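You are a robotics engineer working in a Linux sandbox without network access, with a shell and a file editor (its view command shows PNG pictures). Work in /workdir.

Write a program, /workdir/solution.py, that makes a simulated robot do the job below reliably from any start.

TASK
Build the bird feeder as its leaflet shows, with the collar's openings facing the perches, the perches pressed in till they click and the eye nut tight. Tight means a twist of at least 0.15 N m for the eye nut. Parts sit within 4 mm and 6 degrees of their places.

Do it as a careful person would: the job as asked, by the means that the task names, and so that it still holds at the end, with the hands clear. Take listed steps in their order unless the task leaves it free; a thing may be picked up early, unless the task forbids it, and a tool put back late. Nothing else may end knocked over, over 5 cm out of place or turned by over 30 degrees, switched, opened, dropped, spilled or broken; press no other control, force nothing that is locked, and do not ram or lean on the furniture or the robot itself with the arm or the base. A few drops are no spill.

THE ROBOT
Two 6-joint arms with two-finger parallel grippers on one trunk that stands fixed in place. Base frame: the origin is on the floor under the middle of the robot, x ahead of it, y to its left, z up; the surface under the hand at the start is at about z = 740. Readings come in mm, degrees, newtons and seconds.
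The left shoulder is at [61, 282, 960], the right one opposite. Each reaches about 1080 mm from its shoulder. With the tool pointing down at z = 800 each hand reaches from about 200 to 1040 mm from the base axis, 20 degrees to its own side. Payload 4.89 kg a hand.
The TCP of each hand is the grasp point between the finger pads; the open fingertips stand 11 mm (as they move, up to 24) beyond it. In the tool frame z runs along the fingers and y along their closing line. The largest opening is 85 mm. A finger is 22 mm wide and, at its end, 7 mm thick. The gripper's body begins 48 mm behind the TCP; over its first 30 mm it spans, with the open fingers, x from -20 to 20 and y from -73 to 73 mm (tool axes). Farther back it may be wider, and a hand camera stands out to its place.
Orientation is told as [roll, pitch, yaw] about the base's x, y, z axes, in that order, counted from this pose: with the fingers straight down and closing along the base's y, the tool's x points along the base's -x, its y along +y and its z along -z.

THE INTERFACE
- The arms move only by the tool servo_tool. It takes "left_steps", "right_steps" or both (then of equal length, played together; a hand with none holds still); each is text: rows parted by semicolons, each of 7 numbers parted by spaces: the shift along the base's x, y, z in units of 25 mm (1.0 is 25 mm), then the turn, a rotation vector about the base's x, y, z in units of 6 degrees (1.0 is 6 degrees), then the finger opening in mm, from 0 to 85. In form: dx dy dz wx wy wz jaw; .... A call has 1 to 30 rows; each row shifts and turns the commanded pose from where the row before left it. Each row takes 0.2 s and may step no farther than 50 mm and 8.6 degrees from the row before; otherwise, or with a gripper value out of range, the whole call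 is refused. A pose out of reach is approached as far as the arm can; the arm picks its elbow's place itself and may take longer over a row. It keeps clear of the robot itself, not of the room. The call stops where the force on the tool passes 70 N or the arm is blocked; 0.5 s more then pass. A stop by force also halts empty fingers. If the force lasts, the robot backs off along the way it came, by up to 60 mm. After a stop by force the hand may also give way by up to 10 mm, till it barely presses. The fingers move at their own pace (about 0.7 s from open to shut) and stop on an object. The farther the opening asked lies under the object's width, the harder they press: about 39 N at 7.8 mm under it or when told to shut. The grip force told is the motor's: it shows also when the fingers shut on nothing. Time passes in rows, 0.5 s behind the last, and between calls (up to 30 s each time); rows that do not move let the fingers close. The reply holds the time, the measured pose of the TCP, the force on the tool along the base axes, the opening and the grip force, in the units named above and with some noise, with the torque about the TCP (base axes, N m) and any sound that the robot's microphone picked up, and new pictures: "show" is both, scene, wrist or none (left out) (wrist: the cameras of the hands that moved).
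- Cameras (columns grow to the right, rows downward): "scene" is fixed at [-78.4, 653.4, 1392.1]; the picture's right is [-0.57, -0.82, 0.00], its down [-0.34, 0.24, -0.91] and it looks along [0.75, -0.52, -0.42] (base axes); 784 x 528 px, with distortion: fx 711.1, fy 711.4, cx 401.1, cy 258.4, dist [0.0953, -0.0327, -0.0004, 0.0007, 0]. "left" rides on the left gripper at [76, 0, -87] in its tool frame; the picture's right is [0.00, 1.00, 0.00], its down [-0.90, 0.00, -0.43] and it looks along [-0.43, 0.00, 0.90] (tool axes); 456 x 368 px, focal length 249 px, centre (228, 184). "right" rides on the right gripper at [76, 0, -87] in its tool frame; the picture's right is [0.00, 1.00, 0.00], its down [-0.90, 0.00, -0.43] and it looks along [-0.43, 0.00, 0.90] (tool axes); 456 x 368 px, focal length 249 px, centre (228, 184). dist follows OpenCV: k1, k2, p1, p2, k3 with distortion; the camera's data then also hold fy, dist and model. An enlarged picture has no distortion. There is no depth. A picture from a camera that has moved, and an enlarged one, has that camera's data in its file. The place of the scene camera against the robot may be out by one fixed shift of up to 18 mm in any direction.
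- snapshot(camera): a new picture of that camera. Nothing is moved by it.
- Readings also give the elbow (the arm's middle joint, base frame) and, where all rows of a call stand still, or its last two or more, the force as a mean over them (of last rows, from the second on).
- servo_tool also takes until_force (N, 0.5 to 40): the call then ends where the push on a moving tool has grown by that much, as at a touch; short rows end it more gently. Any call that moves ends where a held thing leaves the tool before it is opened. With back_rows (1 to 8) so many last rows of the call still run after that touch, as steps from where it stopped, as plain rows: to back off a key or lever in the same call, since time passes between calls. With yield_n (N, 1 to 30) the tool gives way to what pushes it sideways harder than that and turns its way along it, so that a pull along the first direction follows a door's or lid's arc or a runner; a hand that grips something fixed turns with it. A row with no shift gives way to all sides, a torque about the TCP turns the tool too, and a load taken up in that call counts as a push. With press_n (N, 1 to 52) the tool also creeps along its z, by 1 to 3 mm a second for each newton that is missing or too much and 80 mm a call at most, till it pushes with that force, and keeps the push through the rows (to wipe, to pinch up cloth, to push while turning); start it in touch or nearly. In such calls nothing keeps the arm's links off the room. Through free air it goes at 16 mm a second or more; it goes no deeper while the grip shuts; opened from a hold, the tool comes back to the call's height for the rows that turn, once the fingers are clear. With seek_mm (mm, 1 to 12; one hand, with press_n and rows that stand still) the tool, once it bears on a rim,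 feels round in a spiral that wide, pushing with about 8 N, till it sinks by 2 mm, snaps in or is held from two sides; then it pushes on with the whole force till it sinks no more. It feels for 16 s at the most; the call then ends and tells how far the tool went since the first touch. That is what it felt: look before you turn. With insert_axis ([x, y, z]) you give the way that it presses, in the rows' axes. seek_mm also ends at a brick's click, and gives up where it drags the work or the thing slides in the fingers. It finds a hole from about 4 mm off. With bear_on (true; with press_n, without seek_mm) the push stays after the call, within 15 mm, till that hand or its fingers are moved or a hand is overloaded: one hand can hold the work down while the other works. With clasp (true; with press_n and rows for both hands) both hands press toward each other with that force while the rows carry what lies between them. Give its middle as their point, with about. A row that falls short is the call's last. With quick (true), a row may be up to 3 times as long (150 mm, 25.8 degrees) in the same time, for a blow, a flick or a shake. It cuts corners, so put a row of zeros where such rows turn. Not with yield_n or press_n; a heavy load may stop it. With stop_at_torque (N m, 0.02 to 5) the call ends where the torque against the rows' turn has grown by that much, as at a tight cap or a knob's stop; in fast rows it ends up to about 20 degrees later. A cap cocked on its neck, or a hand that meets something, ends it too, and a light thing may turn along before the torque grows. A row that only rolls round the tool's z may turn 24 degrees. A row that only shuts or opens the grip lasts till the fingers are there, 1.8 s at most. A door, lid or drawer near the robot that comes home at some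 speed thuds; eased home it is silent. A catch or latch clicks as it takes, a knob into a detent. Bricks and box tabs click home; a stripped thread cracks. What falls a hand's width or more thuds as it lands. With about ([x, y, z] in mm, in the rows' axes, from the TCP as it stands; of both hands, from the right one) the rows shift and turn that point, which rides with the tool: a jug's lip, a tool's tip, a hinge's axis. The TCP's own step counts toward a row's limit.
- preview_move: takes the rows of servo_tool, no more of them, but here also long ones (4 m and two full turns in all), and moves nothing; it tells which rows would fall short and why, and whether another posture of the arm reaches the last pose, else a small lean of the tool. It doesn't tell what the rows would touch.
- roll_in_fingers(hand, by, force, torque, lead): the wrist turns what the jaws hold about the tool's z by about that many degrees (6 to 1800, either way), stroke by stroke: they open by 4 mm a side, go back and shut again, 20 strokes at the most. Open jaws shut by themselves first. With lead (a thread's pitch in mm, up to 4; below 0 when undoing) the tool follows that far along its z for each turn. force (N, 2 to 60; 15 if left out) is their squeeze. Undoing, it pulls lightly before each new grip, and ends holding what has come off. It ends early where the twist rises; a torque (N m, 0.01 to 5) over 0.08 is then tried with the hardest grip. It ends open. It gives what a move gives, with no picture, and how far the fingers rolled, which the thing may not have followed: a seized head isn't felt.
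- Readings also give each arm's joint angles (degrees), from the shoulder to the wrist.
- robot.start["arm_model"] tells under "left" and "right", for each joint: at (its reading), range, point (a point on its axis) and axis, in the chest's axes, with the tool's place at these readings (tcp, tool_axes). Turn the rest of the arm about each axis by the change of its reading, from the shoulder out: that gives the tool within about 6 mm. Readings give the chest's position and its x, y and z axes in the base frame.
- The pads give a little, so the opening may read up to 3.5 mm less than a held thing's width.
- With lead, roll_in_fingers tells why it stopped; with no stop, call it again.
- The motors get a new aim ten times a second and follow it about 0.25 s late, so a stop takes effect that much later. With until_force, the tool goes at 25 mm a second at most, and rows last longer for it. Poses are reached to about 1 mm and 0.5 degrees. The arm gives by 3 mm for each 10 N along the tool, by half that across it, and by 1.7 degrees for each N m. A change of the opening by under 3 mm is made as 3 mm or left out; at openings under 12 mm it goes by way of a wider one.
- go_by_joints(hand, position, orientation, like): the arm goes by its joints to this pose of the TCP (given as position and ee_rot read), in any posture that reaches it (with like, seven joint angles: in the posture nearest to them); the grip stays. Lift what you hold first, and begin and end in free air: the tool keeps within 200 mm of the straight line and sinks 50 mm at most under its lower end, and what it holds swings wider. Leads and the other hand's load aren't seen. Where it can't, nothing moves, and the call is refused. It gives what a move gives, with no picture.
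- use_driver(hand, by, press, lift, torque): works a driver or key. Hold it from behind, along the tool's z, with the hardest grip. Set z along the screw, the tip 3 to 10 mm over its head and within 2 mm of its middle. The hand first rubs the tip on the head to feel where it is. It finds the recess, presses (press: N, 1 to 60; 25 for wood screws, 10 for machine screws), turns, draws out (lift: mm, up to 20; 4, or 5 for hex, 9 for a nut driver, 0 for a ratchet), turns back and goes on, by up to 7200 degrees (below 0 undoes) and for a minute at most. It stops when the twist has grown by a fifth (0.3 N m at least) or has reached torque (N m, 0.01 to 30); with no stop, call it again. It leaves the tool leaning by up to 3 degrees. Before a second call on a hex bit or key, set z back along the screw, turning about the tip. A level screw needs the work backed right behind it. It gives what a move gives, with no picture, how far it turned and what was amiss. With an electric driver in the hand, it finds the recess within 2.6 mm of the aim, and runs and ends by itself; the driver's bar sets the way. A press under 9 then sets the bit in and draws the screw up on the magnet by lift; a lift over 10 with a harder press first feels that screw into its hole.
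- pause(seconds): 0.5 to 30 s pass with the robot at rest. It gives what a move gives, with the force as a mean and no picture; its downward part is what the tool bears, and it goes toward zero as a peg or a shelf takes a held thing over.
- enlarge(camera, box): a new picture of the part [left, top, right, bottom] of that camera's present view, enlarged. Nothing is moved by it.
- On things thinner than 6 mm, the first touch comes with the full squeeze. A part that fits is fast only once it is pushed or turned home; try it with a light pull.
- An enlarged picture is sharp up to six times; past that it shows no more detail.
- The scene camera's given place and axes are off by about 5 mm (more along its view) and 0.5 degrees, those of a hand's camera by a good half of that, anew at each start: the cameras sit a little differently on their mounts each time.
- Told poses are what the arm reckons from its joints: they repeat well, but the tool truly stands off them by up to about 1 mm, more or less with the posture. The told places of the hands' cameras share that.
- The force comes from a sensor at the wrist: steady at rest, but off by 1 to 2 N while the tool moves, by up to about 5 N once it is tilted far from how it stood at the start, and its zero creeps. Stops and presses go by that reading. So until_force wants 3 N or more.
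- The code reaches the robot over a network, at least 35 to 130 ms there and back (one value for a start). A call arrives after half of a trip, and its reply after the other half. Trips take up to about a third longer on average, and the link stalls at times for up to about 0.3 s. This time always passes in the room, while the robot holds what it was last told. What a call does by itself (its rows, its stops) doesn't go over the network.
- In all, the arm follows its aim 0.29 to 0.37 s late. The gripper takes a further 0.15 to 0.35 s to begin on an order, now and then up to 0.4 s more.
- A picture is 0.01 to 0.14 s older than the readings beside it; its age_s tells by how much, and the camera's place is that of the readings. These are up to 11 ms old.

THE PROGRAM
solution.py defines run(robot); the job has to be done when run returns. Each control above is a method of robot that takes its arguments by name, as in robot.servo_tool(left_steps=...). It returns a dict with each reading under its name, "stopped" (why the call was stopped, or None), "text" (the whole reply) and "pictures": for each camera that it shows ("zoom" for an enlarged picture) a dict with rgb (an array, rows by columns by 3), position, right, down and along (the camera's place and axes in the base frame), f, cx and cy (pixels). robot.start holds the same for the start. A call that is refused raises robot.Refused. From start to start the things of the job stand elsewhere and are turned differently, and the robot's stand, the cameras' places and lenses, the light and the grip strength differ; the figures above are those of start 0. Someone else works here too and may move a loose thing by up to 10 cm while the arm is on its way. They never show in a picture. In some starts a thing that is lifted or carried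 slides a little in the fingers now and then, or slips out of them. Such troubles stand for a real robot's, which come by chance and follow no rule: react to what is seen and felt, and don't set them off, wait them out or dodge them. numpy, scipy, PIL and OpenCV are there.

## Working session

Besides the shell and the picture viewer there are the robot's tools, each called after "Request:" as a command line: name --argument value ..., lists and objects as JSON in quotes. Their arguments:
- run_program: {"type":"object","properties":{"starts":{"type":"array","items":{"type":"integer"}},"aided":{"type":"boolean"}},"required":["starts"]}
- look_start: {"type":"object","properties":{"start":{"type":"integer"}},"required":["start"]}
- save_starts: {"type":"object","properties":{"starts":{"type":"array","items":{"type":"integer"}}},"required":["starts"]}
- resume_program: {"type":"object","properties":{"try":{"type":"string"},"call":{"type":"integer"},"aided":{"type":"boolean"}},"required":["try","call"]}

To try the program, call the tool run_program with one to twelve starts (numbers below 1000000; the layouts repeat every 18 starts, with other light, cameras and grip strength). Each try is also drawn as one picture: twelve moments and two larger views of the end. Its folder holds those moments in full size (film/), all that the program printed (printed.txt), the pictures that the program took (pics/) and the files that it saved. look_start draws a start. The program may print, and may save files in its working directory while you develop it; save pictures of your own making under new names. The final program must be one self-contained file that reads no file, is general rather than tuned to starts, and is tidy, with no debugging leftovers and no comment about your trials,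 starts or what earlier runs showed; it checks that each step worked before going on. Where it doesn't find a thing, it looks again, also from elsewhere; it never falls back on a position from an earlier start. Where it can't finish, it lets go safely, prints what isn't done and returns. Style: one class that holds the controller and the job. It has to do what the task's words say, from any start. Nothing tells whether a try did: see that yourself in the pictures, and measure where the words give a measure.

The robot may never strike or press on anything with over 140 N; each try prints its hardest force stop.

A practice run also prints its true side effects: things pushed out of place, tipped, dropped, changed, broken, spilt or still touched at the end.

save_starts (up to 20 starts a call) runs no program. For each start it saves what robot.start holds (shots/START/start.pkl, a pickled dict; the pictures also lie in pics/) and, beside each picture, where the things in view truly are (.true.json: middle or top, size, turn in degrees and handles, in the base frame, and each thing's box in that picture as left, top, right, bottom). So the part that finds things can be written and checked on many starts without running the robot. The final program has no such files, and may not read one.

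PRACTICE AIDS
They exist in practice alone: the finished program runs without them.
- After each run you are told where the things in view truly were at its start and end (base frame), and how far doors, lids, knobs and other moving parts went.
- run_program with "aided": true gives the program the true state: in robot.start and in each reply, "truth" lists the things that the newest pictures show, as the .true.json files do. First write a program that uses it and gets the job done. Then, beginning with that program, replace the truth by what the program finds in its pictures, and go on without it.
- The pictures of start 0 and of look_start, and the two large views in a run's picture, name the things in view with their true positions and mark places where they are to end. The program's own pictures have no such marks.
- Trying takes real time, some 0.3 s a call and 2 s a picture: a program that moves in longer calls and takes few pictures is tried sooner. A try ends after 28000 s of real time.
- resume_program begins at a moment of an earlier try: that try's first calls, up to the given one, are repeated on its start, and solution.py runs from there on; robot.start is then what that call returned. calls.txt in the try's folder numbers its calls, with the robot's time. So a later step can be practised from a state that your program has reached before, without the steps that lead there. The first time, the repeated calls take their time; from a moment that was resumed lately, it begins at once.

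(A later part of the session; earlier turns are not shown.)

View /workdir/scratch/b.png

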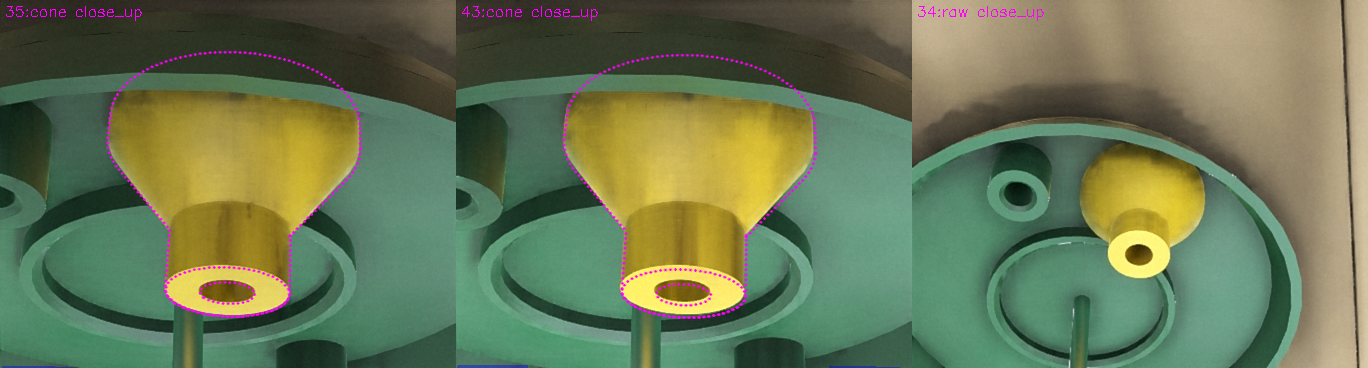

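```bash
cd /workdir; ls; cat build.sh; wc -l src/*; cat src/a_head.py
```

```text
build.sh
dev
main.py
pics
runs
scratch
shots
solution.py
src
start0
#!/bin/sh
# build.sh [hook.py]: main.py from src/, solution.py = main.py (+ hook)
cd /workdir && cat src/a_head.py src/b_arm.py src/c_see.py src/d_look.py src/e_plan.py src/f_job.py > main.py && cat main.py "$@" > solution.py && python3 -c "import solution" && wc -l main.py
  262 src/a_head.py
  220 src/b_arm.py
  388 src/c_see.py
  286 src/d_look.py
  249 src/e_plan.py
  368 src/f_job.py
 1773 total
"""Builds the bird feeder as its leaflet shows.

Lengths are in mm and angles in degrees. A pose is a 4 x 4 matrix; a part's own frame has
its origin in the middle of its underside and its z along its axis.
"""
import itertools
from types import SimpleNamespace

import cv2
import numpy as np
from scipy.spatial.transform import Rotation


def pose(position=(0, 0, 0), turn=(0, 0, 0)):
    """The pose at a position, turned by a rotation vector."""
    matrix = np.eye(4)
    matrix[:3, :3] = cv2.Rodrigues(np.radians(np.array(turn, float)))[0]
    matrix[:3, 3] = position
    return matrix


def inverse(place):
    return np.linalg.inv(place)


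def carry(place, points):
    """Points of a frame, told in the frame that its pose is told in."""
    return np.asarray(points, float) @ place[:3, :3].T + place[:3, 3]


def raised(place, height):
    return pose((0, 0, height)) @ place


def turn_of(place):
    """The rotation vector of a pose."""
    return Rotation.from_matrix(place[:3, :3]).as_rotvec(degrees=True)


def yaw_of(place):
    return np.degrees(np.arctan2(-place[0, 1], place[1, 1]))


def bearing_of(direction):
    return np.degrees(np.arctan2(direction[1], direction[0]))


def tilt_of(place):
    return np.degrees(np.arctan2(np.hypot(*place[:2, 2]), place[2, 2]))


def upright(place):
    return place[2, 2] > .9


def heading_of(place, rest):
    """The yaw of a part that stands on an end, or the way that the axis of a lying one points."""
    return bearing_of(place[:, 2]) if rest[0] % 180 else yaw_of(place)


def nearest_rest(rests, place):
    return min(rests, key=lambda rest: abs(rest[0] - tilt_of(place)))


def wrapped(angle, period=360):
    return (angle + period / 2) % period - period / 2


def sine(angle):
    return np.sin(np.radians(angle))


def cosine(angle):
    return np.cos(np.radians(angle))


def tool_pose(position, angles):
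    """The tool's pose for a position and the roll, pitch and yaw that the robot tells."""
    matrix = pose(position)
    matrix[:3, :3] = Rotation.from_euler('xyz', angles, degrees=True).as_matrix() * (-1, 1, -1)
    return matrix


def angles_of(tool):
    """The roll, pitch and yaw of a tool pose."""
    return np.degrees(np.arctan2((tool[2, 1], tool[2, 0], -tool[1, 0]),
                                 (-tool[2, 2], np.hypot(*tool[:2, 0]), -tool[0, 0])))


def turned(part, place, turn=(0, 180, 0)):
    """The pose of a part that is turned about its middle, or else end over end."""
    return place @ pose(part.middle, turn) @ pose(-part.middle)


def circle(radius, height, count=48, x=0):
    angles = np.arange(count) * 360 / count
    return np.c_[x + radius * cosine(angles), radius * sine(angles), np.full(count, height)]


def hull(*profile, place=pose(), count=48):
    """The corners of a convex solid of revolution, from its (radius, height) profile."""
    return carry(place, np.vstack([circle(radius, height, count) for radius, height in profile]))


def skin(*profile, place=pose()):
    """Points some 7 mm apart on the surface that a (radius, height) profile sweeps."""
    stations = [profile[-1]]
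    for start, end in zip(profile, profile[1:]):
        count = int(np.hypot(*np.subtract(end, start)) / 7) + 1
        stations.extend(np.linspace(start, end, count, endpoint=False))
    return carry(place, np.vstack([circle(r, z, int(r * .9) + 3) for r, z in stations]))


def describe(**figures):
    """A kind of part.

    colour, solids, bore and creases give its looks, rims tell its two ends apart, and surface
    gives its bulk. rests lists how it can lie, as (tilt, yaw after which it looks the same,
    height over the table); from a tilt of up to tips it falls upright by itself. Upright, it
    is gripped across width, depth behind the fingertips, which stay above its height floor,
    with the tool leaning by one of leans; otherwise at one of its pinches, each (point, turn
    of the fingers from across its axis, width). seat is its height in the feeder and entry
    its height when it first meets the feeder.
    """
    part = SimpleNamespace(**{'bore': (), 'creases': (), 'rims': (), 'pinches': (), 'tips': 0,
                              'flat': False, 'keyed': False, 'entry': ROD_TIP, **figures})
    part.corners = np.vstack(part.solids)
    part.radius = np.hypot(*part.surface[:, :2].T).max()
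    part.height = part.surface[:, 2].max()
    part.middle = np.array([0, 0, (part.corners[:, 2].min() + part.corners[:, 2].max()) / 2])
    return part


ROW_UNITS = (25, 25, 25, 6, 6, 6)
TIME_LIMIT = 2400
TIGHT = .15
ROD_TIP = 178
NUT_HOME = 168
SOCKET_OFFSET = 58
PERCH_BAR = pose((0, 0, 30), (90, 0, 0))
NUT_EYE = [pose((0, 0, 27), (30 * k, 0, 0)) @ pose((0, 12, 0)) for k in range(12)]
PARTS = {
    'dish': describe(
        colour='green', solids=[hull((77.8, 16), count=96)], keyed=True,
        creases=[circle(74.3, 16, 96), circle(34, 10)]
        + [circle(r, 19, 20, side * SOCKET_OFFSET) for r in (9, 4) for side in (1, -1)],
        surface=np.vstack([skin((78, 0), (78, 16), (74, 16), (70, 6), (36, 6), (34, 10)),
                           skin((3, 10), (3, ROD_TIP))]
                          + [skin((9, 6), (9, 19), (4, 19), place=pose((x, 0, 0)))
                             for x in (SOCKET_OFFSET, -SOCKET_OFFSET)]),
        rests=[(0, 0, 0)], width=6, depth=12, floor=150, leans=(30, 20, 40), seat=0),
    'cone': describe(
        colour='yellow',
        solids=[hull((19.5, 0), (19.5, 4.4), (9, 17.5)), hull((9, 17.5), (9, 28))],
        creases=[circle(9, 28, 24), circle(4, 28, 16)],
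        surface=skin((19.5, 0), (19.5, 4.4), (9, 17.5), (9, 28)),
        rests=[(0, 0, 0), (112, 360, 0)], tips=46,
        width=18, depth=8, floor=16.4, leans=(38, 43), seat=6,
        pinches=[((0, 0, 29.5), 0, 18)]),
    'collar': describe(
        colour='red', solids=[hull((28.9, 0), (28.9, 40))], keyed=True,
        bore=[circle(22, 0), circle(22, 28), circle(26.8, 40)], creases=[circle(28.9, 40)],
        rims=[circle(26.8, 40), circle(22, 0)],
        surface=skin((29, 0), (29, 40)), rests=[(0, 0, 0), (90, 180, 0)], tips=15,
        width=58, depth=10, floor=17.3, leans=(38, 43), seat=6,
        pinches=[((0, 0, 24), 0, 58)]),
    'perch': describe(
        colour='black', keyed=True, flat=True,
        solids=[hull((4.8, -30), (5.9, -29), (5.9, 29), (4.8, 30), place=PERCH_BAR, count=24),
                hull((6.9, 10), (6.9, 30), count=24), hull((3.5, 0), (3.5, 10), count=12)],
        surface=np.vstack([skin((6, -30), (6, 30), place=PERCH_BAR),
                           skin((3.5, 0), (3.5, 10), (7, 10), (7, 30))]),
        rests=[(0, 180, 6), (90, 360, 0), (109, 360, 0)],
        width=14, depth=7, floor=18.4, leans=(30, 38, -30, -38), seat=11, entry=19,
        pinches=[((0, 0, 30), 0, 60), ((0, 0, 12), 0, 14), ((0, 0, 5), 0, 14)]
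        + [((0, y, 30), 90, 12) for y in (19, -19, 29, -29)]),
    'tube': describe(
        colour='pale', solids=[hull((25, 0), (25, 100))],
        bore=[circle(22, 0), circle(22, 100)], creases=[circle(25, 100), circle(25, 0)],
        surface=skin((25, 0), (25, 100)), rests=[(0, 0, 0), (90, 180, 0)],
        width=50, depth=14, floor=70, leans=(30, 38, 45), seat=34,
        pinches=[((0, 0, 70), 0, 50), ((0, 0, 35), 0, 50)]),
    'top': describe(
        colour='red', solids=[hull((29, 0), (29, 13), (28, 14))], creases=[circle(4, 14, 16)],
        surface=skin((29, 0), (29, 14), (4, 14)), rests=[(0, 0, 0), (90, 180, 0)], tips=25,
        rims=[circle(25.6, 0)],
        width=58, depth=7, floor=2, leans=(25, 32, 38), seat=126,
        pinches=[((0, 0, 13), 0, 58)]),
    'roof': describe(
        colour='green',
        solids=[hull((60, 0), (60, 3.4), (14, 25), count=72), hull((14, 25), (14, 37))],
        creases=[circle(14, 37, 32), circle(4, 37, 16)],
        surface=skin((60, 0), (60, 3.4), (14, 25), (14, 37)), rests=[(0, 0, 0)],
        width=27, depth=7, floor=25.7, leans=(20, 28, 35), seat=131,
        pinches=[((0, 0, 31), 0, 27)]),
    'nut': describe(
        colour='yellow', flat=True,
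        solids=[hull((12.5, 0), (12.5, 12), (5, 16), count=32)]
        + [hull((2.4, -3.6), (2.4, 3.6), place=piece, count=10) for piece in NUT_EYE],
        surface=np.vstack([skin((12.5, 0), (12.5, 12), (5, 16))]
                          + [skin((2.4, 0), place=piece) for piece in NUT_EYE]),
        rests=[(108.5, 360, 0), (0, 180, 0)], tips=28,
        width=5, depth=8, floor=19, leans=(0, 20, -20, 35, -35), seat=174,
        pinches=[((0, 0, 7), 0, 25)]),
}
PERCHES = ('perch 1', 'perch 2')
ORDER = ('cone', 'collar', *PERCHES, 'tube', 'top', 'roof', 'nut')
HANDS = ('left', 'right')
FALLEN_LEANS = (-50, -44, -36, -20, 0, 20, 36, 44)
PROBES = sorted(((1.4 * step + .7 * row, 1.2 * row, 0) for step in range(-6, 7)
                 for row in range(-3, 4)), key=lambda at: np.hypot(at[0] / 1.5, at[1]))[1:31]


def other_hand(hand):
    return HANDS[hand == 'left']


def part_of(name):
    return PARTS[name.split()[0]]


def fingertip(gap):
    """How far the fingertips stand beyond the TCP."""
    return np.sqrt(57 ** 2 - (gap / 2 - 5) ** 2) - 33


def hand_boxes(gap):
    """Boxes round the pad, finger, link, palm, body, plug and camera, for y >= 0."""
    tip, y = fingertip(gap), gap / 2
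    return np.array([[(-11, y, tip - 20), (11, y + 8, tip)],
                     [(-13.5, y, tip - 40), (13.5, y + 15, tip - 20)],
                     [(-19, max(y - 12, min(y + 1, 8)), -46), (19, y + 28, tip - 38)],
                     [(-20, 0, -100), (20, max(66, y + 32), -46)],
                     [(-38, 0, -145), (38, 42, -100)],
                     [(-57, 0, -125), (-33, 20, -85)],
                     [(35, 0, -132), (101, 16, -84)]])


class FeederBuilder:
    """Finds the parts with the hand cameras and puts them together."""

    def __init__(self, robot):
        self.robot = robot
        self.reading = robot.start
        self.clicks = 0
        self.tight = False
        self.troubled = False
        self.dish_moves = 0
        self.sway = 0
        self.table = 740.
        self.arms = {hand: self.describe_arm(hand) for hand in HANDS}
        self.places = {}
        self.mounted = {}
        self.fallen = set()
        self.missed = []
        self.block = np.empty((0, 3))
        self.holes = []
        self.clutter = np.empty((0, 3))
        self.cells = np.stack(np.meshgrid(np.arange(400., 1300, 10), np.arange(-800., 700, 10),
                                          indexing='ij'), -1)
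        self.room = np.zeros(self.cells.shape[:2])
```

```bash
cd /workdir; cat src/b_arm.py
```

```text
    # ---- The arms

    def describe_arm(self, hand):
        model, picture = self.reading['arm_model'][hand], self.reading['pictures'][hand]
        points, across = np.array(model['point']), np.array(model['axis'][1])
        flat = points - np.outer(points @ across, across)
        lengths = np.linalg.norm(np.diff(flat[[1, 3, 4, 6]], axis=0), axis=1)
        return SimpleNamespace(
            base=points[0] + self.reading['chest position'], upper=lengths[0], fore=lengths[1],
            link=abs((points[6] - points[5]) @ model['axis'][5]),
            tool=abs((model['tcp'] - points[5]) @ model['axis'][6]),
            offset=(points[6] - points[0]) @ across,
            mount=inverse(self.measured(hand)) @ self.told_camera(picture), correction=pose(),
            lens=(picture['f'], np.array([picture['cx'], picture['cy']]), picture['rgb'].shape),
            wood=np.array([.11, .22, 5.2]), aim=self.measured(hand), jaw=85., load=None)

    def measured(self, hand):
        return tool_pose(self.reading[hand + '_position'], self.reading[hand + '_ee_rot'])

    def gap(self, hand):
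        return self.reading[hand + '_finger_gap']

    def force(self, hand):
        return np.array(self.reading.get(hand + '_mean force', self.reading[hand + '_ft_force']))

    def use(self, control, **arguments):
        """Uses a control of the robot, and counts the clicks that are heard."""
        try:
            reply = getattr(self.robot, control)(**arguments)
        except self.robot.Refused as refusal:
            raise RuntimeError(f'the robot refused: {refusal}') from refusal
        self.clicks += any(word in str(reply.get('heard')) for word in ('snap', 'click'))
        return reply

    def servo(self, hand, steps, **options):
        """Plays steps (shift in mm, turn in degrees); tells whether they ran to their end."""
        arm = self.arms[hand]
        rows = [' '.join(f'{value:.4f}' for value in (*np.divide(step, ROW_UNITS), arm.jaw))
                for step in steps]
        for first in range(0, len(rows), 30):
            options[hand + '_steps'] = ';'.join(rows[first:first + 30])
            self.reading = self.use('servo_tool', **options)
            if self.reading['stopped']:
                arm.aim = self.measured(hand)
                return False
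        return True

    @staticmethod
    def between(start, end, step, turn=8.):
        """Tool poses from start to end, no farther apart than step and turn."""
        first, last = np.r_[start[:3, 3], angles_of(start)], np.r_[end[:3, 3], angles_of(end)]
        change = np.abs(last - first)
        count = int(max(np.linalg.norm(change[:3]) / step,
                        np.hypot(change[4], change[3] + change[5]) / turn)) + 1
        return [tool_pose(row[:3], row[3:]) for row in np.linspace(first, last, count + 1)]

    def glide(self, hand, target, step=35., rest=0, via=(), **options):
        """Moves the tool to a pose in straight lines; tells whether it got there without a stop."""
        arm = self.arms[hand]
        path = [arm.aim]
        for stop in (*via, target):
            path += self.between(path[-1], stop, step, 8.3)[1:]
        steps = [np.r_[after[:3, 3] - before[:3, 3], turn_of(after @ inverse(before))]
                 for before, after in zip(path, path[1:])]
        if not self.servo(hand, steps + [np.zeros(6)] * rest, **options):
            return False
        arm.aim, reached = target.copy(), self.measured(hand)
        if np.linalg.norm(self.force(hand)) < 3:
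            if np.linalg.norm(reached[:3, 3] - target[:3, 3]) > 1.2:
                arm.aim[:3, 3] = reached[:3, 3]
            if np.linalg.norm(turn_of(reached @ inverse(target))) > 1.2:
                arm.aim[:3, :3] = reached[:3, :3]
        return True

    def move(self, hand, target, step=35., rest=1, via=()):
        """Moves through free air."""
        arrived = self.glide(hand, target, step, rest, via)
        self.check_hold(hand)
        if not arrived:
            raise RuntimeError(f'the {hand} arm was stopped: {self.reading["stopped"]}')

    def set_jaw(self, hand, opening):
        self.arms[hand].jaw = min(opening, 85)
        self.servo(hand, [np.zeros(6)] * 4)

    def check_hold(self, hand):
        arm = self.arms[hand]
        if arm.load and self.gap(hand) < arm.load.width - min(4, arm.load.width / 2):
            load, arm.load = arm.load, None
            self.places[load.name] = self.settled(load.name, self.measured(hand) @ load.grip)
            self.fallen.add(load.name)
            raise RuntimeError(f'the {load.name} slipped out of the fingers')

    def links(self, hand, tool):
        """The reach and the roll that a pose leaves to spare, and the axes of the links."""
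        arm, ahead = self.arms[hand], tool[:3, 2]
        wrist = tool[:3, 3] - arm.tool * ahead - arm.base
        bearing = np.degrees(np.arctan2(wrist[1], wrist[0]) - np.arcsin(
            np.clip(arm.offset / np.hypot(*wrist[:2]), -1, 1)))
        out = np.array([cosine(bearing), sine(bearing), 0])
        across = np.array([-out[1], out[0], 0])
        link = np.array([-ahead[2] * across[1], ahead[2] * across[0], ahead @ out])
        link /= np.linalg.norm(link)
        joint = wrist - arm.link * link
        span = np.hypot(joint @ out, joint[2])
        bend = (arm.upper ** 2 + span ** 2 - arm.fore ** 2) / (2 * arm.upper * span)
        slope = np.arctan2(joint[2], joint @ out) + np.arccos(min(bend, 1))
        elbow = arm.upper * (np.cos(slope) * out + (0, 0, np.sin(slope)))
        roll = np.degrees(np.arctan2(link @ tool[:3, 1], -link @ tool[:3, 0]))
        roll = max(abs(roll), abs(bearing - yaw_of(tool)))
        side = arm.offset * across
        axes = np.array([(elbow, joint - side), (joint - 1.1 * side, joint),
                         (joint - 15 * link, wrist), (wrist - 15 * ahead, wrist + 70 * ahead)])
        return arm.upper + arm.fore - span, 168 - roll, axes + arm.base

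    def clearances(self, hand, tool, gap, cloud, load=None):
        """The room that is left round the hand's boxes, the arm's links and the load."""
        axes = self.links(hand, tool)[2]
        near = carry(inverse(tool), cloud)
        near = near[np.einsum('ij,ij->i', near, near) < 220 ** 2]
        low, high = hand_boxes(gap).transpose(1, 0, 2)
        folded = np.c_[near[:, 0], np.abs(near[:, 1]), near[:, 2]][:, None]
        beyond = np.maximum(low - folded, folded - high)
        outside = np.maximum(beyond, 0)
        boxes = np.sqrt(np.einsum('ijk,ijk->ij', outside, outside).min(0, initial=1e4))
        if not boxes.all():
            boxes += np.minimum(beyond.max(2).min(0), 0)
        up = tool[2, :3]
        bottoms = (np.minimum(low * up, high * up) @ (1, 0, 1) - high[:, 1] * abs(up[1])
                   + tool[2, 3] - self.table)
        offsets = cloud[cloud[:, 2] > axes[..., 2].min() - 110][:, None] - axes[:, 0]
        along = axes[:, 1] - axes[:, 0]
        share = np.clip((offsets * along).sum(2) / (along * along).sum(1), 0, 1)
        links = np.linalg.norm(offsets - share[..., None] * along, axis=2).min(0, initial=200)
        links = np.minimum(links, axes[..., 2].min(1) - self.table) - 52
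        room = np.r_[np.minimum(boxes, bottoms) - (1, 1, 2, 4, 4, 4, 4), links]
        if load:
            part, local = part_of(load.name), carry(inverse(load.grip), near)
            apart = np.maximum(np.hypot(*local[:, :2].T) - part.radius,
                               np.abs(local[:, 2] - part.height / 2) - part.height / 2)
            bottom = carry(tool @ load.grip, part.surface)[:, 2].min() - self.table
            room = np.r_[room, min(apart.min(initial=100), bottom)]
        return room

    def strain(self, hand, tool, gap, cloud, rise=0, graze=0):
        """How awkward a pose and the way straight up from it are; infinite if impossible."""
        reach, roll, _ = self.links(hand, tool)
        reach = min(reach, self.links(hand, raised(tool, rise))[0])
        if reach < 4 or roll < 0:
            return np.inf
        least = np.inf
        for height in np.linspace(0, rise, int(rise / 35) + 1 + (rise > 0)):
            least = np.minimum(least, self.clearances(hand, raised(tool, height), gap, cloud))
            if least.min() <= -graze:
                return np.inf
        crowding = (1.5 / (least[:2] + 2)).sum() + 12 / (least[2:].min() + 3)
        return crowding + 4 * (least.min() <= 0) + 20 / reach + ((168 - roll) / 120) ** 2

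    def obstacles(self, without=None):
        """Points on everything that stands on the table, but for one part and what it bears."""
        return np.vstack([self.block, self.clutter] + [
            carry(place, part_of(name).surface) for name, place in self.things(without).items()])

    def things(self, without=None):
        """The poses of all parts that are not in a hand."""
        gone = {without, *(arm.load.name for arm in self.arms.values() if arm.load)}
        if 'dish' in gone:
            gone.update(self.mounted)
        seats = {name: self.places['dish'] @ seat for name, seat in self.mounted.items()}
        return {name: place for name, place in {**self.places, **seats}.items() if name not in gone}

    def within_reach(self, hand, tool):
        """The pose, drawn toward the shoulder as far as it takes to reach it."""
        inward = (self.arms[hand].base - tool[:3, 3]) * (1, 1, 0)
        while self.links(hand, tool)[0] < 3.5:
            tool = pose(inward / np.linalg.norm(inward) * 6) @ tool
        return tool

    def route(self, hand, start, end, step):
        """Tool poses from start to end, straight but for where that is out of reach."""
        return [self.within_reach(hand, tool) for tool in self.between(start, end, step)]

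    def travel(self, hand, target, opening=None):
        """Takes a hand up, over everything in its way, and down to a pose with a new opening."""
        arm = self.arms[hand]
        self.park(other_hand(hand))
        cloud, gap = self.obstacles(), self.gap(hand) if opening is None else opening
        step, margins = (25, (20, 12, 6)) if arm.load else (35, (35, 20, 10))

        def clear(start, end, gap, margin, load=None):
            return all(self.clearances(hand, tool, gap, cloud, load).min() > margin
                       for tool in self.route(hand, start, end, step))

        lowest, widest = min(arm.aim[2, 3], target[2, 3]), max(gap, self.gap(hand))
        for margin, level in itertools.product(margins, lowest + np.arange(0, 350, 25)):
            first, second = (raised(end, max(level - end[2, 3], 0)) for end in (arm.aim, target))
            if clear(first, second, widest, margin, arm.load) and clear(second, target, gap, -1):
                break
        else:
            raise RuntimeError(f'the {hand} hand finds no free way')
        for start, end in ((arm.aim, first), (first, second), (second, target)):
            if end is second and opening is not None:
                arm.jaw = opening
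            if end is target and opening is not None and abs(self.gap(hand) - opening) > 4:
                self.set_jaw(hand, opening)
            if np.abs(end - start).max() > .01:
                path = self.route(hand, start, end, step)
                self.move(hand, path[-1], step + 8, 1, path[1:-1])

    def park(self, hand):
        """Draws a hand back to its own side, above everything on the table."""
        arm = self.arms[hand]
        home = tool_pose((430, arm.base[1] * 1.1, self.table + 330), (0, 0, 0))
        if np.linalg.norm(arm.aim[:3, 3] - home[:3, 3]) > 20:
            rise = self.table + 300 - arm.aim[2, 3]
            if rise > 10:
                path = self.route(hand, arm.aim, raised(arm.aim, rise), 40)
                self.move(hand, path[-1], 48, 0, path[1:-1])
            self.move(hand, home, 48, 0, self.route(hand, arm.aim, home, 40)[1:-1])
```

```bash
cd /workdir; cat src/c_see.py
```

```text
    # ---- The cameras

    @staticmethod
    def told_camera(picture):
        camera = pose(picture['position'])
        camera[:3, :3] = np.c_[picture['right'], picture['down'], picture['along']]
        return camera

    def camera(self, view):
        return view.told @ self.arms[view.hand].correction

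    def project(self, view, points):
        """Where points show in a picture, as (column, row) from its first pixel's middle."""
        camera = self.camera(view)
        local = (points - camera[:3, 3]) @ camera[:3, :3]
        return view.centre - .5 + view.focal * local[..., :2] / np.maximum(local[..., 2:], 5)

    def point_at(self, view, pixel, height):
        """The point at a height that a pixel shows."""
        camera = self.camera(view)
        ray = camera[:3, :3] @ np.r_[(pixel + .5 - view.centre) / view.focal, 1]
        return camera[:3, 3] + ray * (height - camera[2, 3]) / min(ray[2], -.05)

    def scale(self, view, point):
        """Pixels to the mm at a point."""
        camera = self.camera(view)
        return view.focal / max((point - camera[:3, 3]) @ camera[:3, 2], 5)

    @staticmethod
    def sample(image, pixels, outside=0):
        pixels = np.asarray(pixels, np.float32)
        flat = pixels.reshape(-1, pixels.shape[-2], 2)
        values = cv2.remap(image, flat, None, cv2.INTER_LINEAR, borderValue=(outside,) * 3)
        return values.reshape(pixels.shape[:-1] + image.shape[2:])

    @staticmethod
    def fill(mask, pixels, value=1):
        corners = np.round(np.clip(pixels, -5000, 5000) * 16).astype(np.int32)
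        cv2.fillConvexPoly(mask, cv2.convexHull(corners), value, shift=4)

    def picture(self, hand, around=None):
        """A picture of a hand's camera, enlarged to the given points if there are any."""
        arm = self.arms[hand]
        if around is None:
            data = self.use('snapshot', camera=hand)['pictures'][hand]
        else:
            focal, centre, (rows, columns, _) = arm.lens
            pixels = self.project(SimpleNamespace(hand=hand, focal=focal, centre=centre,
                                                  told=self.measured(hand) @ arm.mount), around)
            size = np.array([columns, rows])
            half = size / 2 * np.clip(((np.ptp(pixels, axis=0) * 1.2 + 14) / size).max(), .17, 1)
            middle = np.clip((pixels.min(0) + pixels.max(0)) / 2, half, size - half)
            box = [int(round(edge)) for edge in np.r_[middle - half, middle + half]]
            data = self.use('enlarge', camera=hand, box=box)['pictures']['zoom']
        return self.develop(hand, data, self.gap(hand))

    def develop(self, hand, data, gap):
        """A picture with its camera, the colours in it and what the fingers leave open."""
        arm, told = self.arms[hand], self.told_camera(data)
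        view = SimpleNamespace(hand=hand, told=told, tool=told @ inverse(arm.mount),
                               focal=data['f'], centre=np.array([data['cx'], data['cy']]),
                               open=np.ones(data['rgb'].shape[:2], np.float32))
        for box, side in itertools.product(hand_boxes(gap)[:4], (1, -1)):
            corners = np.array(list(itertools.product(*(box + [[-.7], [.7]]).T))) * (1, side, 1)
            self.fill(view.open, self.project(view, carry(view.tool, corners)), 0)
        rgb = cv2.GaussianBlur(data['rgb'].astype(np.float32), (0, 0), .8)
        red, green, blue = np.log(rgb + 12).transpose(2, 0, 1)
        view.tones = np.dstack([red - green, green - blue, (red + green + blue) / 3])
        warm, gold, light = view.tones.transpose(2, 0, 1)
        wood = (np.abs(warm - .14) < .14) & (np.abs(gold - .28) < .15) & (light > 4.4)
        if wood.mean() > .1:
            arm.wood = np.median(view.tones[wood], axis=0)
        warm, gold, light = (view.tones - arm.wood.astype(np.float32)).transpose(2, 0, 1)

        def over(value, limit, softness):
            return np.clip(.5 + (value - limit) / softness, 0, 1)

        greenish, dark = over(-warm, .27, .12), over(-light, .45, .3)
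        grey = over(-.85 * gold - .5 * warm, .1, .08) * (1 - greenish) * over(-warm, -.1, .1)
        reddish = over(warm, .3, .2) * over(-gold, -.35, .2)
        yellowish = over(gold, .22, .2) * (1 - greenish) * over(-warm, -.55, .2)
        sooty = over(-light, .9, .3) * (1 - np.maximum.reduce([greenish, reddish, yellowish]))
        view.colours = {'green': greenish, 'red': reddish, 'yellow': yellowish,
                        'black': np.maximum(grey * dark, sooty), 'pale': grey * (1 - dark)}
        view.colours['wood'] = np.maximum(1 - sum(view.colours.values()), 0)
        return view

    def silhouette(self, view, part, place, shape, corner=(0, 0)):
        """The pixels that a part covers, in a window of the picture."""
        mask = np.zeros(shape, np.uint8)
        for solid in part.solids:
            self.fill(mask, self.project(view, carry(place, solid)) - corner)
        if len(part.bore):
            through = np.ones(shape, np.uint8)
            for rim in part.bore:
                opening = np.zeros(shape, np.uint8)
                self.fill(opening, self.project(view, carry(place, rim)) - corner)
                through &= opening
            mask[through > 0] = 0
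        return mask

    def hide(self, view, things):
        """Marks what these parts cover as not to be used."""
        for name, place in things.items():
            mask = self.silhouette(view, part_of(name), place, view.open.shape)
            view.open[cv2.dilate(mask, np.ones((9, 9))) > 0] = 0

    def showing(self, view, part, place):
        """The share of a part that lies in the open part of a picture."""
        return self.sample(view.open, self.project(view, carry(place, part.corners))).mean()

    # ---- Finding the parts

    def resting(self, part, rest, yaw, middle):
        """The pose of a part that rests on the table with its middle over a point."""
        place = pose(turn=(0, 0, yaw)) @ pose(turn=(0, rest[0], 0))
        place[:2, 3] = middle[:2] - carry(place, part.middle)[:2]
        corners = part.surface if rest[0] == 0 else part.corners
        place[2, 3] = self.table + rest[2] - carry(place, corners)[:, 2].min()
        return place

    def settled(self, name, place):
        """The resting pose on the table that is nearest to a pose."""
        part = part_of(name)
        rest = nearest_rest(part.rests, place)
        return self.resting(part, rest, heading_of(place, rest), carry(place, part.middle))

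    def match(self, view, part, place, slack):
        """Slides a part to where it fits a picture best; gives the fit (up to 1) and the pose."""
        middle = carry(place, part.middle)
        scale = self.scale(view, middle)
        band, play = int(max(4 * scale, 2)), int(slack * scale) + 1
        pixels = self.project(view, carry(place, part.corners))
        corner = np.floor(pixels.min(0)) - band - 1
        columns, rows = (pixels.max(0) - corner).astype(int) + band + 3
        if max(columns, rows) > 700:
            return -1, place
        mask = self.silhouette(view, part, place, (rows, columns), corner)
        disc = cv2.getStructuringElement(cv2.MORPH_ELLIPSE, (2 * band + 1,) * 2)
        outer = (cv2.dilate(mask, disc) - mask).astype(np.float32)
        inner = mask - .7 * cv2.erode(mask, disc).astype(np.float32)
        window = np.float32([[1, 0, play - corner[0]], [0, 1, play - corner[1]]])
        colour, pale, known = (
            cv2.warpAffine(layer, window, (columns + 2 * play, rows + 2 * play))
            for layer in (view.colours[part.colour], view.colours['pale'], view.open))
        scores = (cv2.matchTemplate(colour * known, inner / max(inner.sum(), 1), cv2.TM_CCORR)
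                  + cv2.matchTemplate((1 - np.maximum(colour, pale / 2)) * known,
                                      outer / max(outer.sum(), 1), cv2.TM_CCORR) - 1)
        _, score, _, best = cv2.minMaxLoc(scores)
        pixel = self.project(view, middle) + best - play
        return score, pose(self.point_at(view, pixel, middle[2]) - middle) @ place

    def candidates(self, view, part):
        """Resting poses of a part that fit a picture, best first, each with its fit."""
        rows, columns = view.open.shape
        size = np.linalg.norm(np.ptp(part.corners, axis=0)) / 4
        spread = size * self.scale(view, self.point_at(
            view, np.array([columns / 2, rows / 3]), self.table)) / 2
        colour = view.colours[part.colour] * view.open
        blobs = (cv2.GaussianBlur(colour, (0, 0), spread)
                 - cv2.GaussianBlur(colour, (0, 0), 2.5 * spread))
        peaks = np.argwhere((blobs > .1) & (blobs >= cv2.dilate(blobs, np.ones((9, 9)))))
        peaks = [peak[::-1] for peak in sorted(peaks, key=lambda peak: -blobs[tuple(peak)])
                 if self.on_table(self.point_at(view, peak[::-1], self.table + part.middle[2]))]
        found = []
        for peak, rest in itertools.product(peaks[:10], part.rests):
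            height = carry(self.resting(part, rest, 0, np.zeros(3)), part.middle)[2]
            middle, best, yaws = self.point_at(view, peak, height), 0, range(0, rest[1] + 1, 30)
            for slack, step in ((size, 10), (6, 4), (3, 0)):
                (score, place), best = max(
                    ((self.match(view, part, self.resting(part, rest, yaw, middle), slack), yaw)
                     for yaw in yaws), key=lambda option: option[0][0])
                middle = carry(place, part.middle)
                yaws = (best - step, best, best + step) if rest[1] else (0,)
                if score < .1:
                    break
            found.append((score - .06 * (rest is not part.rests[0]), place))
        return sorted(found, key=lambda option: -option[0])

    def on_table(self, point):
        """Whether a point lies where a part of the job can be."""
        if not self.room.any():
            return True
        row, column = np.round((point[:2] - self.cells[0, 0]) / 10).astype(int)
        return self.room[max(row - 2, 0):max(row + 3, 0), max(column - 2, 0):max(column + 3, 0)].any()

    def search(self, name, views, near=None):
        """The pose in which a loose part fits the pictures best, or None."""
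        part, best, least = part_of(name), None, .3
        others = [(part_of(other), place) for other, place in self.things().items()
                  if other != name and part_of(other).colour == part.colour]
        for view in views:
            for score, place in self.candidates(view, part)[:5]:
                middle = carry(place, part.middle)
                pixel, close = self.project(view, middle), max(22, .8 * part.radius)
                if score < least or any(
                        np.linalg.norm(self.project(view, carry(there, other.middle)) - pixel)
                        < close * self.scale(view, middle)
                        and self.match(view, other, there, 6)[0] > score - .1 - .2 * (other is part)
                        for other, there in others):
                    continue
                scores = [self.match(other, part, place, 10)[0] for other in views
                          if other is not view and self.showing(other, part, place) > .99]
                score = (score + sum(scores)) / (1.15 + len(scores))
                if near is not None:
                    score -= max(np.linalg.norm(middle - near) - 120, 0) / 1500
                if score > least:
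                    best, least = place, score
        return best

    def contour(self, view, part, place, creases):
        """Points on a part's edges, their normals in the picture, and which are its outline."""
        loops = []
        for solid in part.solids:
            points = carry(place, solid)
            corners = cv2.convexHull(self.project(view, points).astype(np.float32),
                                     returnPoints=False)[:, 0]
            loops.append((points[corners], True))
        eye = carry(inverse(place), self.camera(view)[:3, 3])
        loops += [(carry(place, crease), False) for crease in part.creases
                  if creases and eye[2] > crease[0, 2] + 10]
        covered = self.silhouette(view, part, place, view.open.shape).astype(np.float32)
        found = []
        for points, outline in loops:
            points = np.vstack([points, points[:1]])
            pixels = self.project(view, points)
            sides = np.diff(pixels, axis=0)
            run = np.r_[0, np.cumsum(np.linalg.norm(sides, axis=1) + 1e-6)]
            index = np.interp(np.arange(.1, run[-1], 5), run, np.arange(len(run)))
            whole, share = index.astype(int), (index % 1)[:, None]
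            normals = sides[whole, ::-1] * (1, -1) / np.diff(run)[whole, None]
            at = pixels[whole] + share * sides[whole]
            normals *= np.sign(((at - pixels.mean(0)) * normals).sum(1))[:, None]
            keep = self.sample(view.open, at) > .99
            if outline:
                keep &= self.sample(covered, at + 2.5 * normals) < .3
            points = points[whole] * (1 - share) + points[whole + 1] * share
            found.append(np.c_[points, normals, np.full(len(at), outline)][keep])
        found = np.vstack(found)
        return found[:, :3], found[:, 3:5], found[:, 5] > 0

    def edges(self, view, colour, pixels, normals, outline, width):
        """How far along its normal each point finds its edge, and how clear that edge is."""
        steps = np.arange(-np.ceil(width) - 2.5, np.ceil(width) + 2.6, .5)
        lines = pixels[:, None] + steps[:, None] * normals[:, None]
        tones, own = self.sample(view.tones, lines), self.sample(view.colours[colour], lines)
        strength = np.linalg.norm(tones[:, 5:-3] - tones[:, 3:-5], axis=2)
        strength *= self.sample(view.open, lines[:, 4:-4]) > .99
        leaving = np.maximum(own[:, :-8] - own[:, 8:], 0)
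        steps = steps[4:-4]
        liking = np.where(outline[:, None], .15 + leaving, 1) * np.exp(-(steps / width) ** 2)
        best = np.argmax((np.sqrt(strength) * liking)[:, 1:-1], axis=1) + 1
        rows = np.arange(len(best))
        for _ in range(2):
            around = np.clip(best[:, None] + (0, -1, 1), 1, len(steps) - 2)
            best = around[rows, strength[rows[:, None], around].argmax(1)]
        before, peak, after = (strength[rows, best + k] for k in (-1, 0, 1))
        between = (after - before) / np.maximum(4 * peak - 2 * before - 2 * after, 1e-6)
        clear = np.clip(peak / (.03 if colour == 'pale' else .05) - .3, 0, 1)
        return steps[best] + .5 * np.clip(between, -1, 1), clear

    def fit(self, views, part, place, spread, pivot=None, widths=(6, 4, 3, 2, 1.2, .8, .6),
            singly=None):
        """Fits a part's edges to pictures; gives its pose and the share of edges that agree.

        spread tells how far the pose may be off, along and about the pivot's axes. Where singly
        gives the part's pose before the camera in each picture, the camera's seat on its hand
        is fitted as well.
        """
        arm, middle = self.arms[views[0].hand], carry(place, part.middle)
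        pivot = pose(middle) if pivot is None else pivot
        start = inverse(pivot) @ place
        stiffness = 1 / np.square(np.r_[spread, (3, 3, 3, .5, .5, .5) if singly else [1e-6] * 6])
        change, agreeing = np.zeros(12), 0
        for width in widths:
            if singly:
                arm.correction = pose(change[6:9], change[9:])
            normal, pull, votes = np.diag(stiffness), -stiffness * change, [0]
            for index, view in enumerate(views):
                scale, camera = self.scale(view, middle), self.camera(view)
                guess = camera @ singly[index] if singly else place
                points, normals, outline = self.contour(view, part, guess, width <= 2)
                if len(points) < 5:
                    continue
                pixels, reach = self.project(view, points), max(width * scale, 1.5)
                misses, clear = self.edges(view, part.colour, pixels, normals, outline, reach)
                weights = clear / (1 + (2.5 * misses / reach) ** 2)
                weights *= min(60 / len(points), 1) / (.25 + (.15 * scale) ** 2)
                points = carry(place @ inverse(guess), points)
                misses += ((pixels - self.project(view, points)) * normals).sum(1)
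                local = carry(inverse(camera), points)
                slope = np.c_[normals, -(normals * local[:, :2]).sum(1) / local[:, 2]]
                slope *= view.focal / local[:, 2:]
                turned = slope @ camera[:3, :3].T @ pivot[:3, :3]
                lever = carry(inverse(pivot), points) - change[:3]
                jacobian = np.c_[turned, np.radians(np.cross(lever, turned)),
                                 -slope, -np.radians(np.cross(local, slope))]
                normal += jacobian.T @ (jacobian * weights[:, None])
                pull += jacobian.T @ (misses * weights)
                votes.extend(clear * (np.abs(misses) < .6 + .35 * scale))
            change += np.linalg.solve(normal, pull)
            place, agreeing = pivot @ pose(change[:3], change[3:6]) @ start, np.mean(votes)
        return place, agreeing

    def triangulate(self, views, part, place, slack):
        """Shifts a part to where it fits several pictures; gives the fit (up to 1) and the pose."""
        middle, scores, crossings, eyes = carry(place, part.middle), [], [], []
        for view in views:
            score, shifted = self.match(view, part, place, slack)
            eyes.append(self.camera(view)[:3, 3] - middle)
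            ray = carry(shifted, part.middle) - middle - eyes[-1]
            crossings.append(np.eye(3) - np.outer(ray, ray) / (ray @ ray))
            scores.append(score)
        rows = np.vstack(crossings)
        wanted = np.concatenate([crossing @ eye for crossing, eye in zip(crossings, eyes)])
        shift = np.linalg.lstsq(rows, wanted, rcond=None)[0]
        place = pose(shift) @ place
        sunk = max(self.table - 3 - carry(place, part.corners)[:, 2].min(), 0)
        return np.mean(scores) - (np.linalg.norm(rows @ shift - wanted) + sunk) / 80, place

    def fit_anyhow(self, views, part, guess):
        """Fits a part that is turned in any way, somewhere near where it is guessed to be."""
        def best(options, count):
            return [place for _, place in sorted(options, key=lambda option: -option[0])[:count]]

        point, rolls = carry(guess, part.middle), range(-60, 91, 30) if part.flat else (0,)
        options = [
            self.triangulate(views, part, pose(point, (0, 0, yaw)) @ pose(turn=(0, tilt, 0))
                             @ pose(turn=(0, 0, roll)) @ pose(-part.middle), 22)
            for tilt in (0, 25, 50, 70, 90, 110, 135, 160, 180) for roll in rolls
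            for yaw in np.linspace(0, 360, int(12 * sine(tilt)) + 1, endpoint=False)]
        turns = [np.zeros(3), *np.eye(3)[:2 + part.flat], *-np.eye(3)[:2 + part.flat]]
        for step, count in ((12, 16), (9, 10), (5, 6)):
            options = [max((self.triangulate(views, part, turned(part, place, step * turn), 6)
                            for turn in turns), key=lambda option: option[0])
                       for place in best(options, count)]
        places = best(options, 4) + [guess]
        places += [turned(part, place) for place in places if part.rims]
        return max((self.fit(views, part, place, (3, 3, 3, 4, 4, 4)) for place in places),
                   key=lambda option: option[1] + self.rims_show(views, part, option[0]))

    def rims_show(self, views, part, place):
        """How well the rims that tell a part's ends apart show where they should."""
        evidence = 0
        for view, rim in itertools.product(views, part.rims):
            eye = carry(inverse(place), self.camera(view)[:3, 3]) - rim.mean(0)
            facing = eye[2] * np.sign(rim[0, 2] - part.middle[2]) / np.linalg.norm(eye)
            if facing > .2:
                pixels = self.project(view, carry(place, rim))
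                normals = (np.roll(pixels, -1, 0) - np.roll(pixels, 1, 0))[:, ::-1] * (1, -1)
                normals /= np.linalg.norm(normals, axis=1)[:, None]
                misses, clear = self.edges(view, part.colour, pixels, normals,
                                           np.zeros(len(rim), bool), 2)
                agree = clear * (np.abs(misses) < 1.5) - .2
                evidence += facing * np.mean(agree * self.sample(view.open, pixels))
        return evidence

    def socket_yaw(self, view, place):
        """The dish's pose, turned so that its x runs through the socket holes if they show."""
        yaws = np.arange(-90, 90)
        spots = np.vstack([circle(r, 19, 8, side * SOCKET_OFFSET)
                           for r in (6.8, 1.5) for side in (1, -1)])
        pixels = self.project(view, np.array([carry(place @ pose(turn=(0, 0, yaw)), spots)
                                              for yaw in yaws]))
        light, known = self.sample(view.tones, pixels)[..., 2], self.sample(view.open, pixels)
        contrast = ((light[:, :16] - light[:, 16:]) * known[:, :16] * known[:, 16:]).sum(1)
        return place @ pose(turn=(0, 0, yaws[np.argmax(contrast)] * (contrast.max() > 7)))

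    def arch_yaw(self, views, place):
        """The collar's pose, turned so that its x runs through the arches."""
        wall = np.vstack([circle(28.9, height, 240) for height in (4.5, 6, 7.5)])
        yaws = np.arange(-90, 90, .5)
        sideways = np.array([-sine(yaws), cosine(yaws), 0 * yaws])
        evidence = 0
        for view in views:
            eye = carry(inverse(place), self.camera(view)[:3, 3])
            rays = eye - wall
            facing = (rays * wall)[:, :2].sum(1) / 28.9 > .15 * np.linalg.norm(rays, axis=1)
            ground = wall - rays * (wall[:, 2:] / rays[:, 2:])
            pixels = self.project(view, carry(place, wall))
            hole = (.5 - self.sample(view.colours['red'], pixels)) * self.sample(view.open, pixels)
            opening = np.maximum(np.abs(wall @ sideways), np.abs(ground @ sideways)) < 12
            evidence += (hole * facing) @ opening
        if evidence.max() < 5:
            raise RuntimeError('the arches of the collar are not to be seen')
        best = np.convolve(np.r_[evidence[-3:], evidence, evidence[:3]], np.ones(7), 'valid')
        return place @ pose(turn=(0, 0, yaws[np.argmax(best)]))
```

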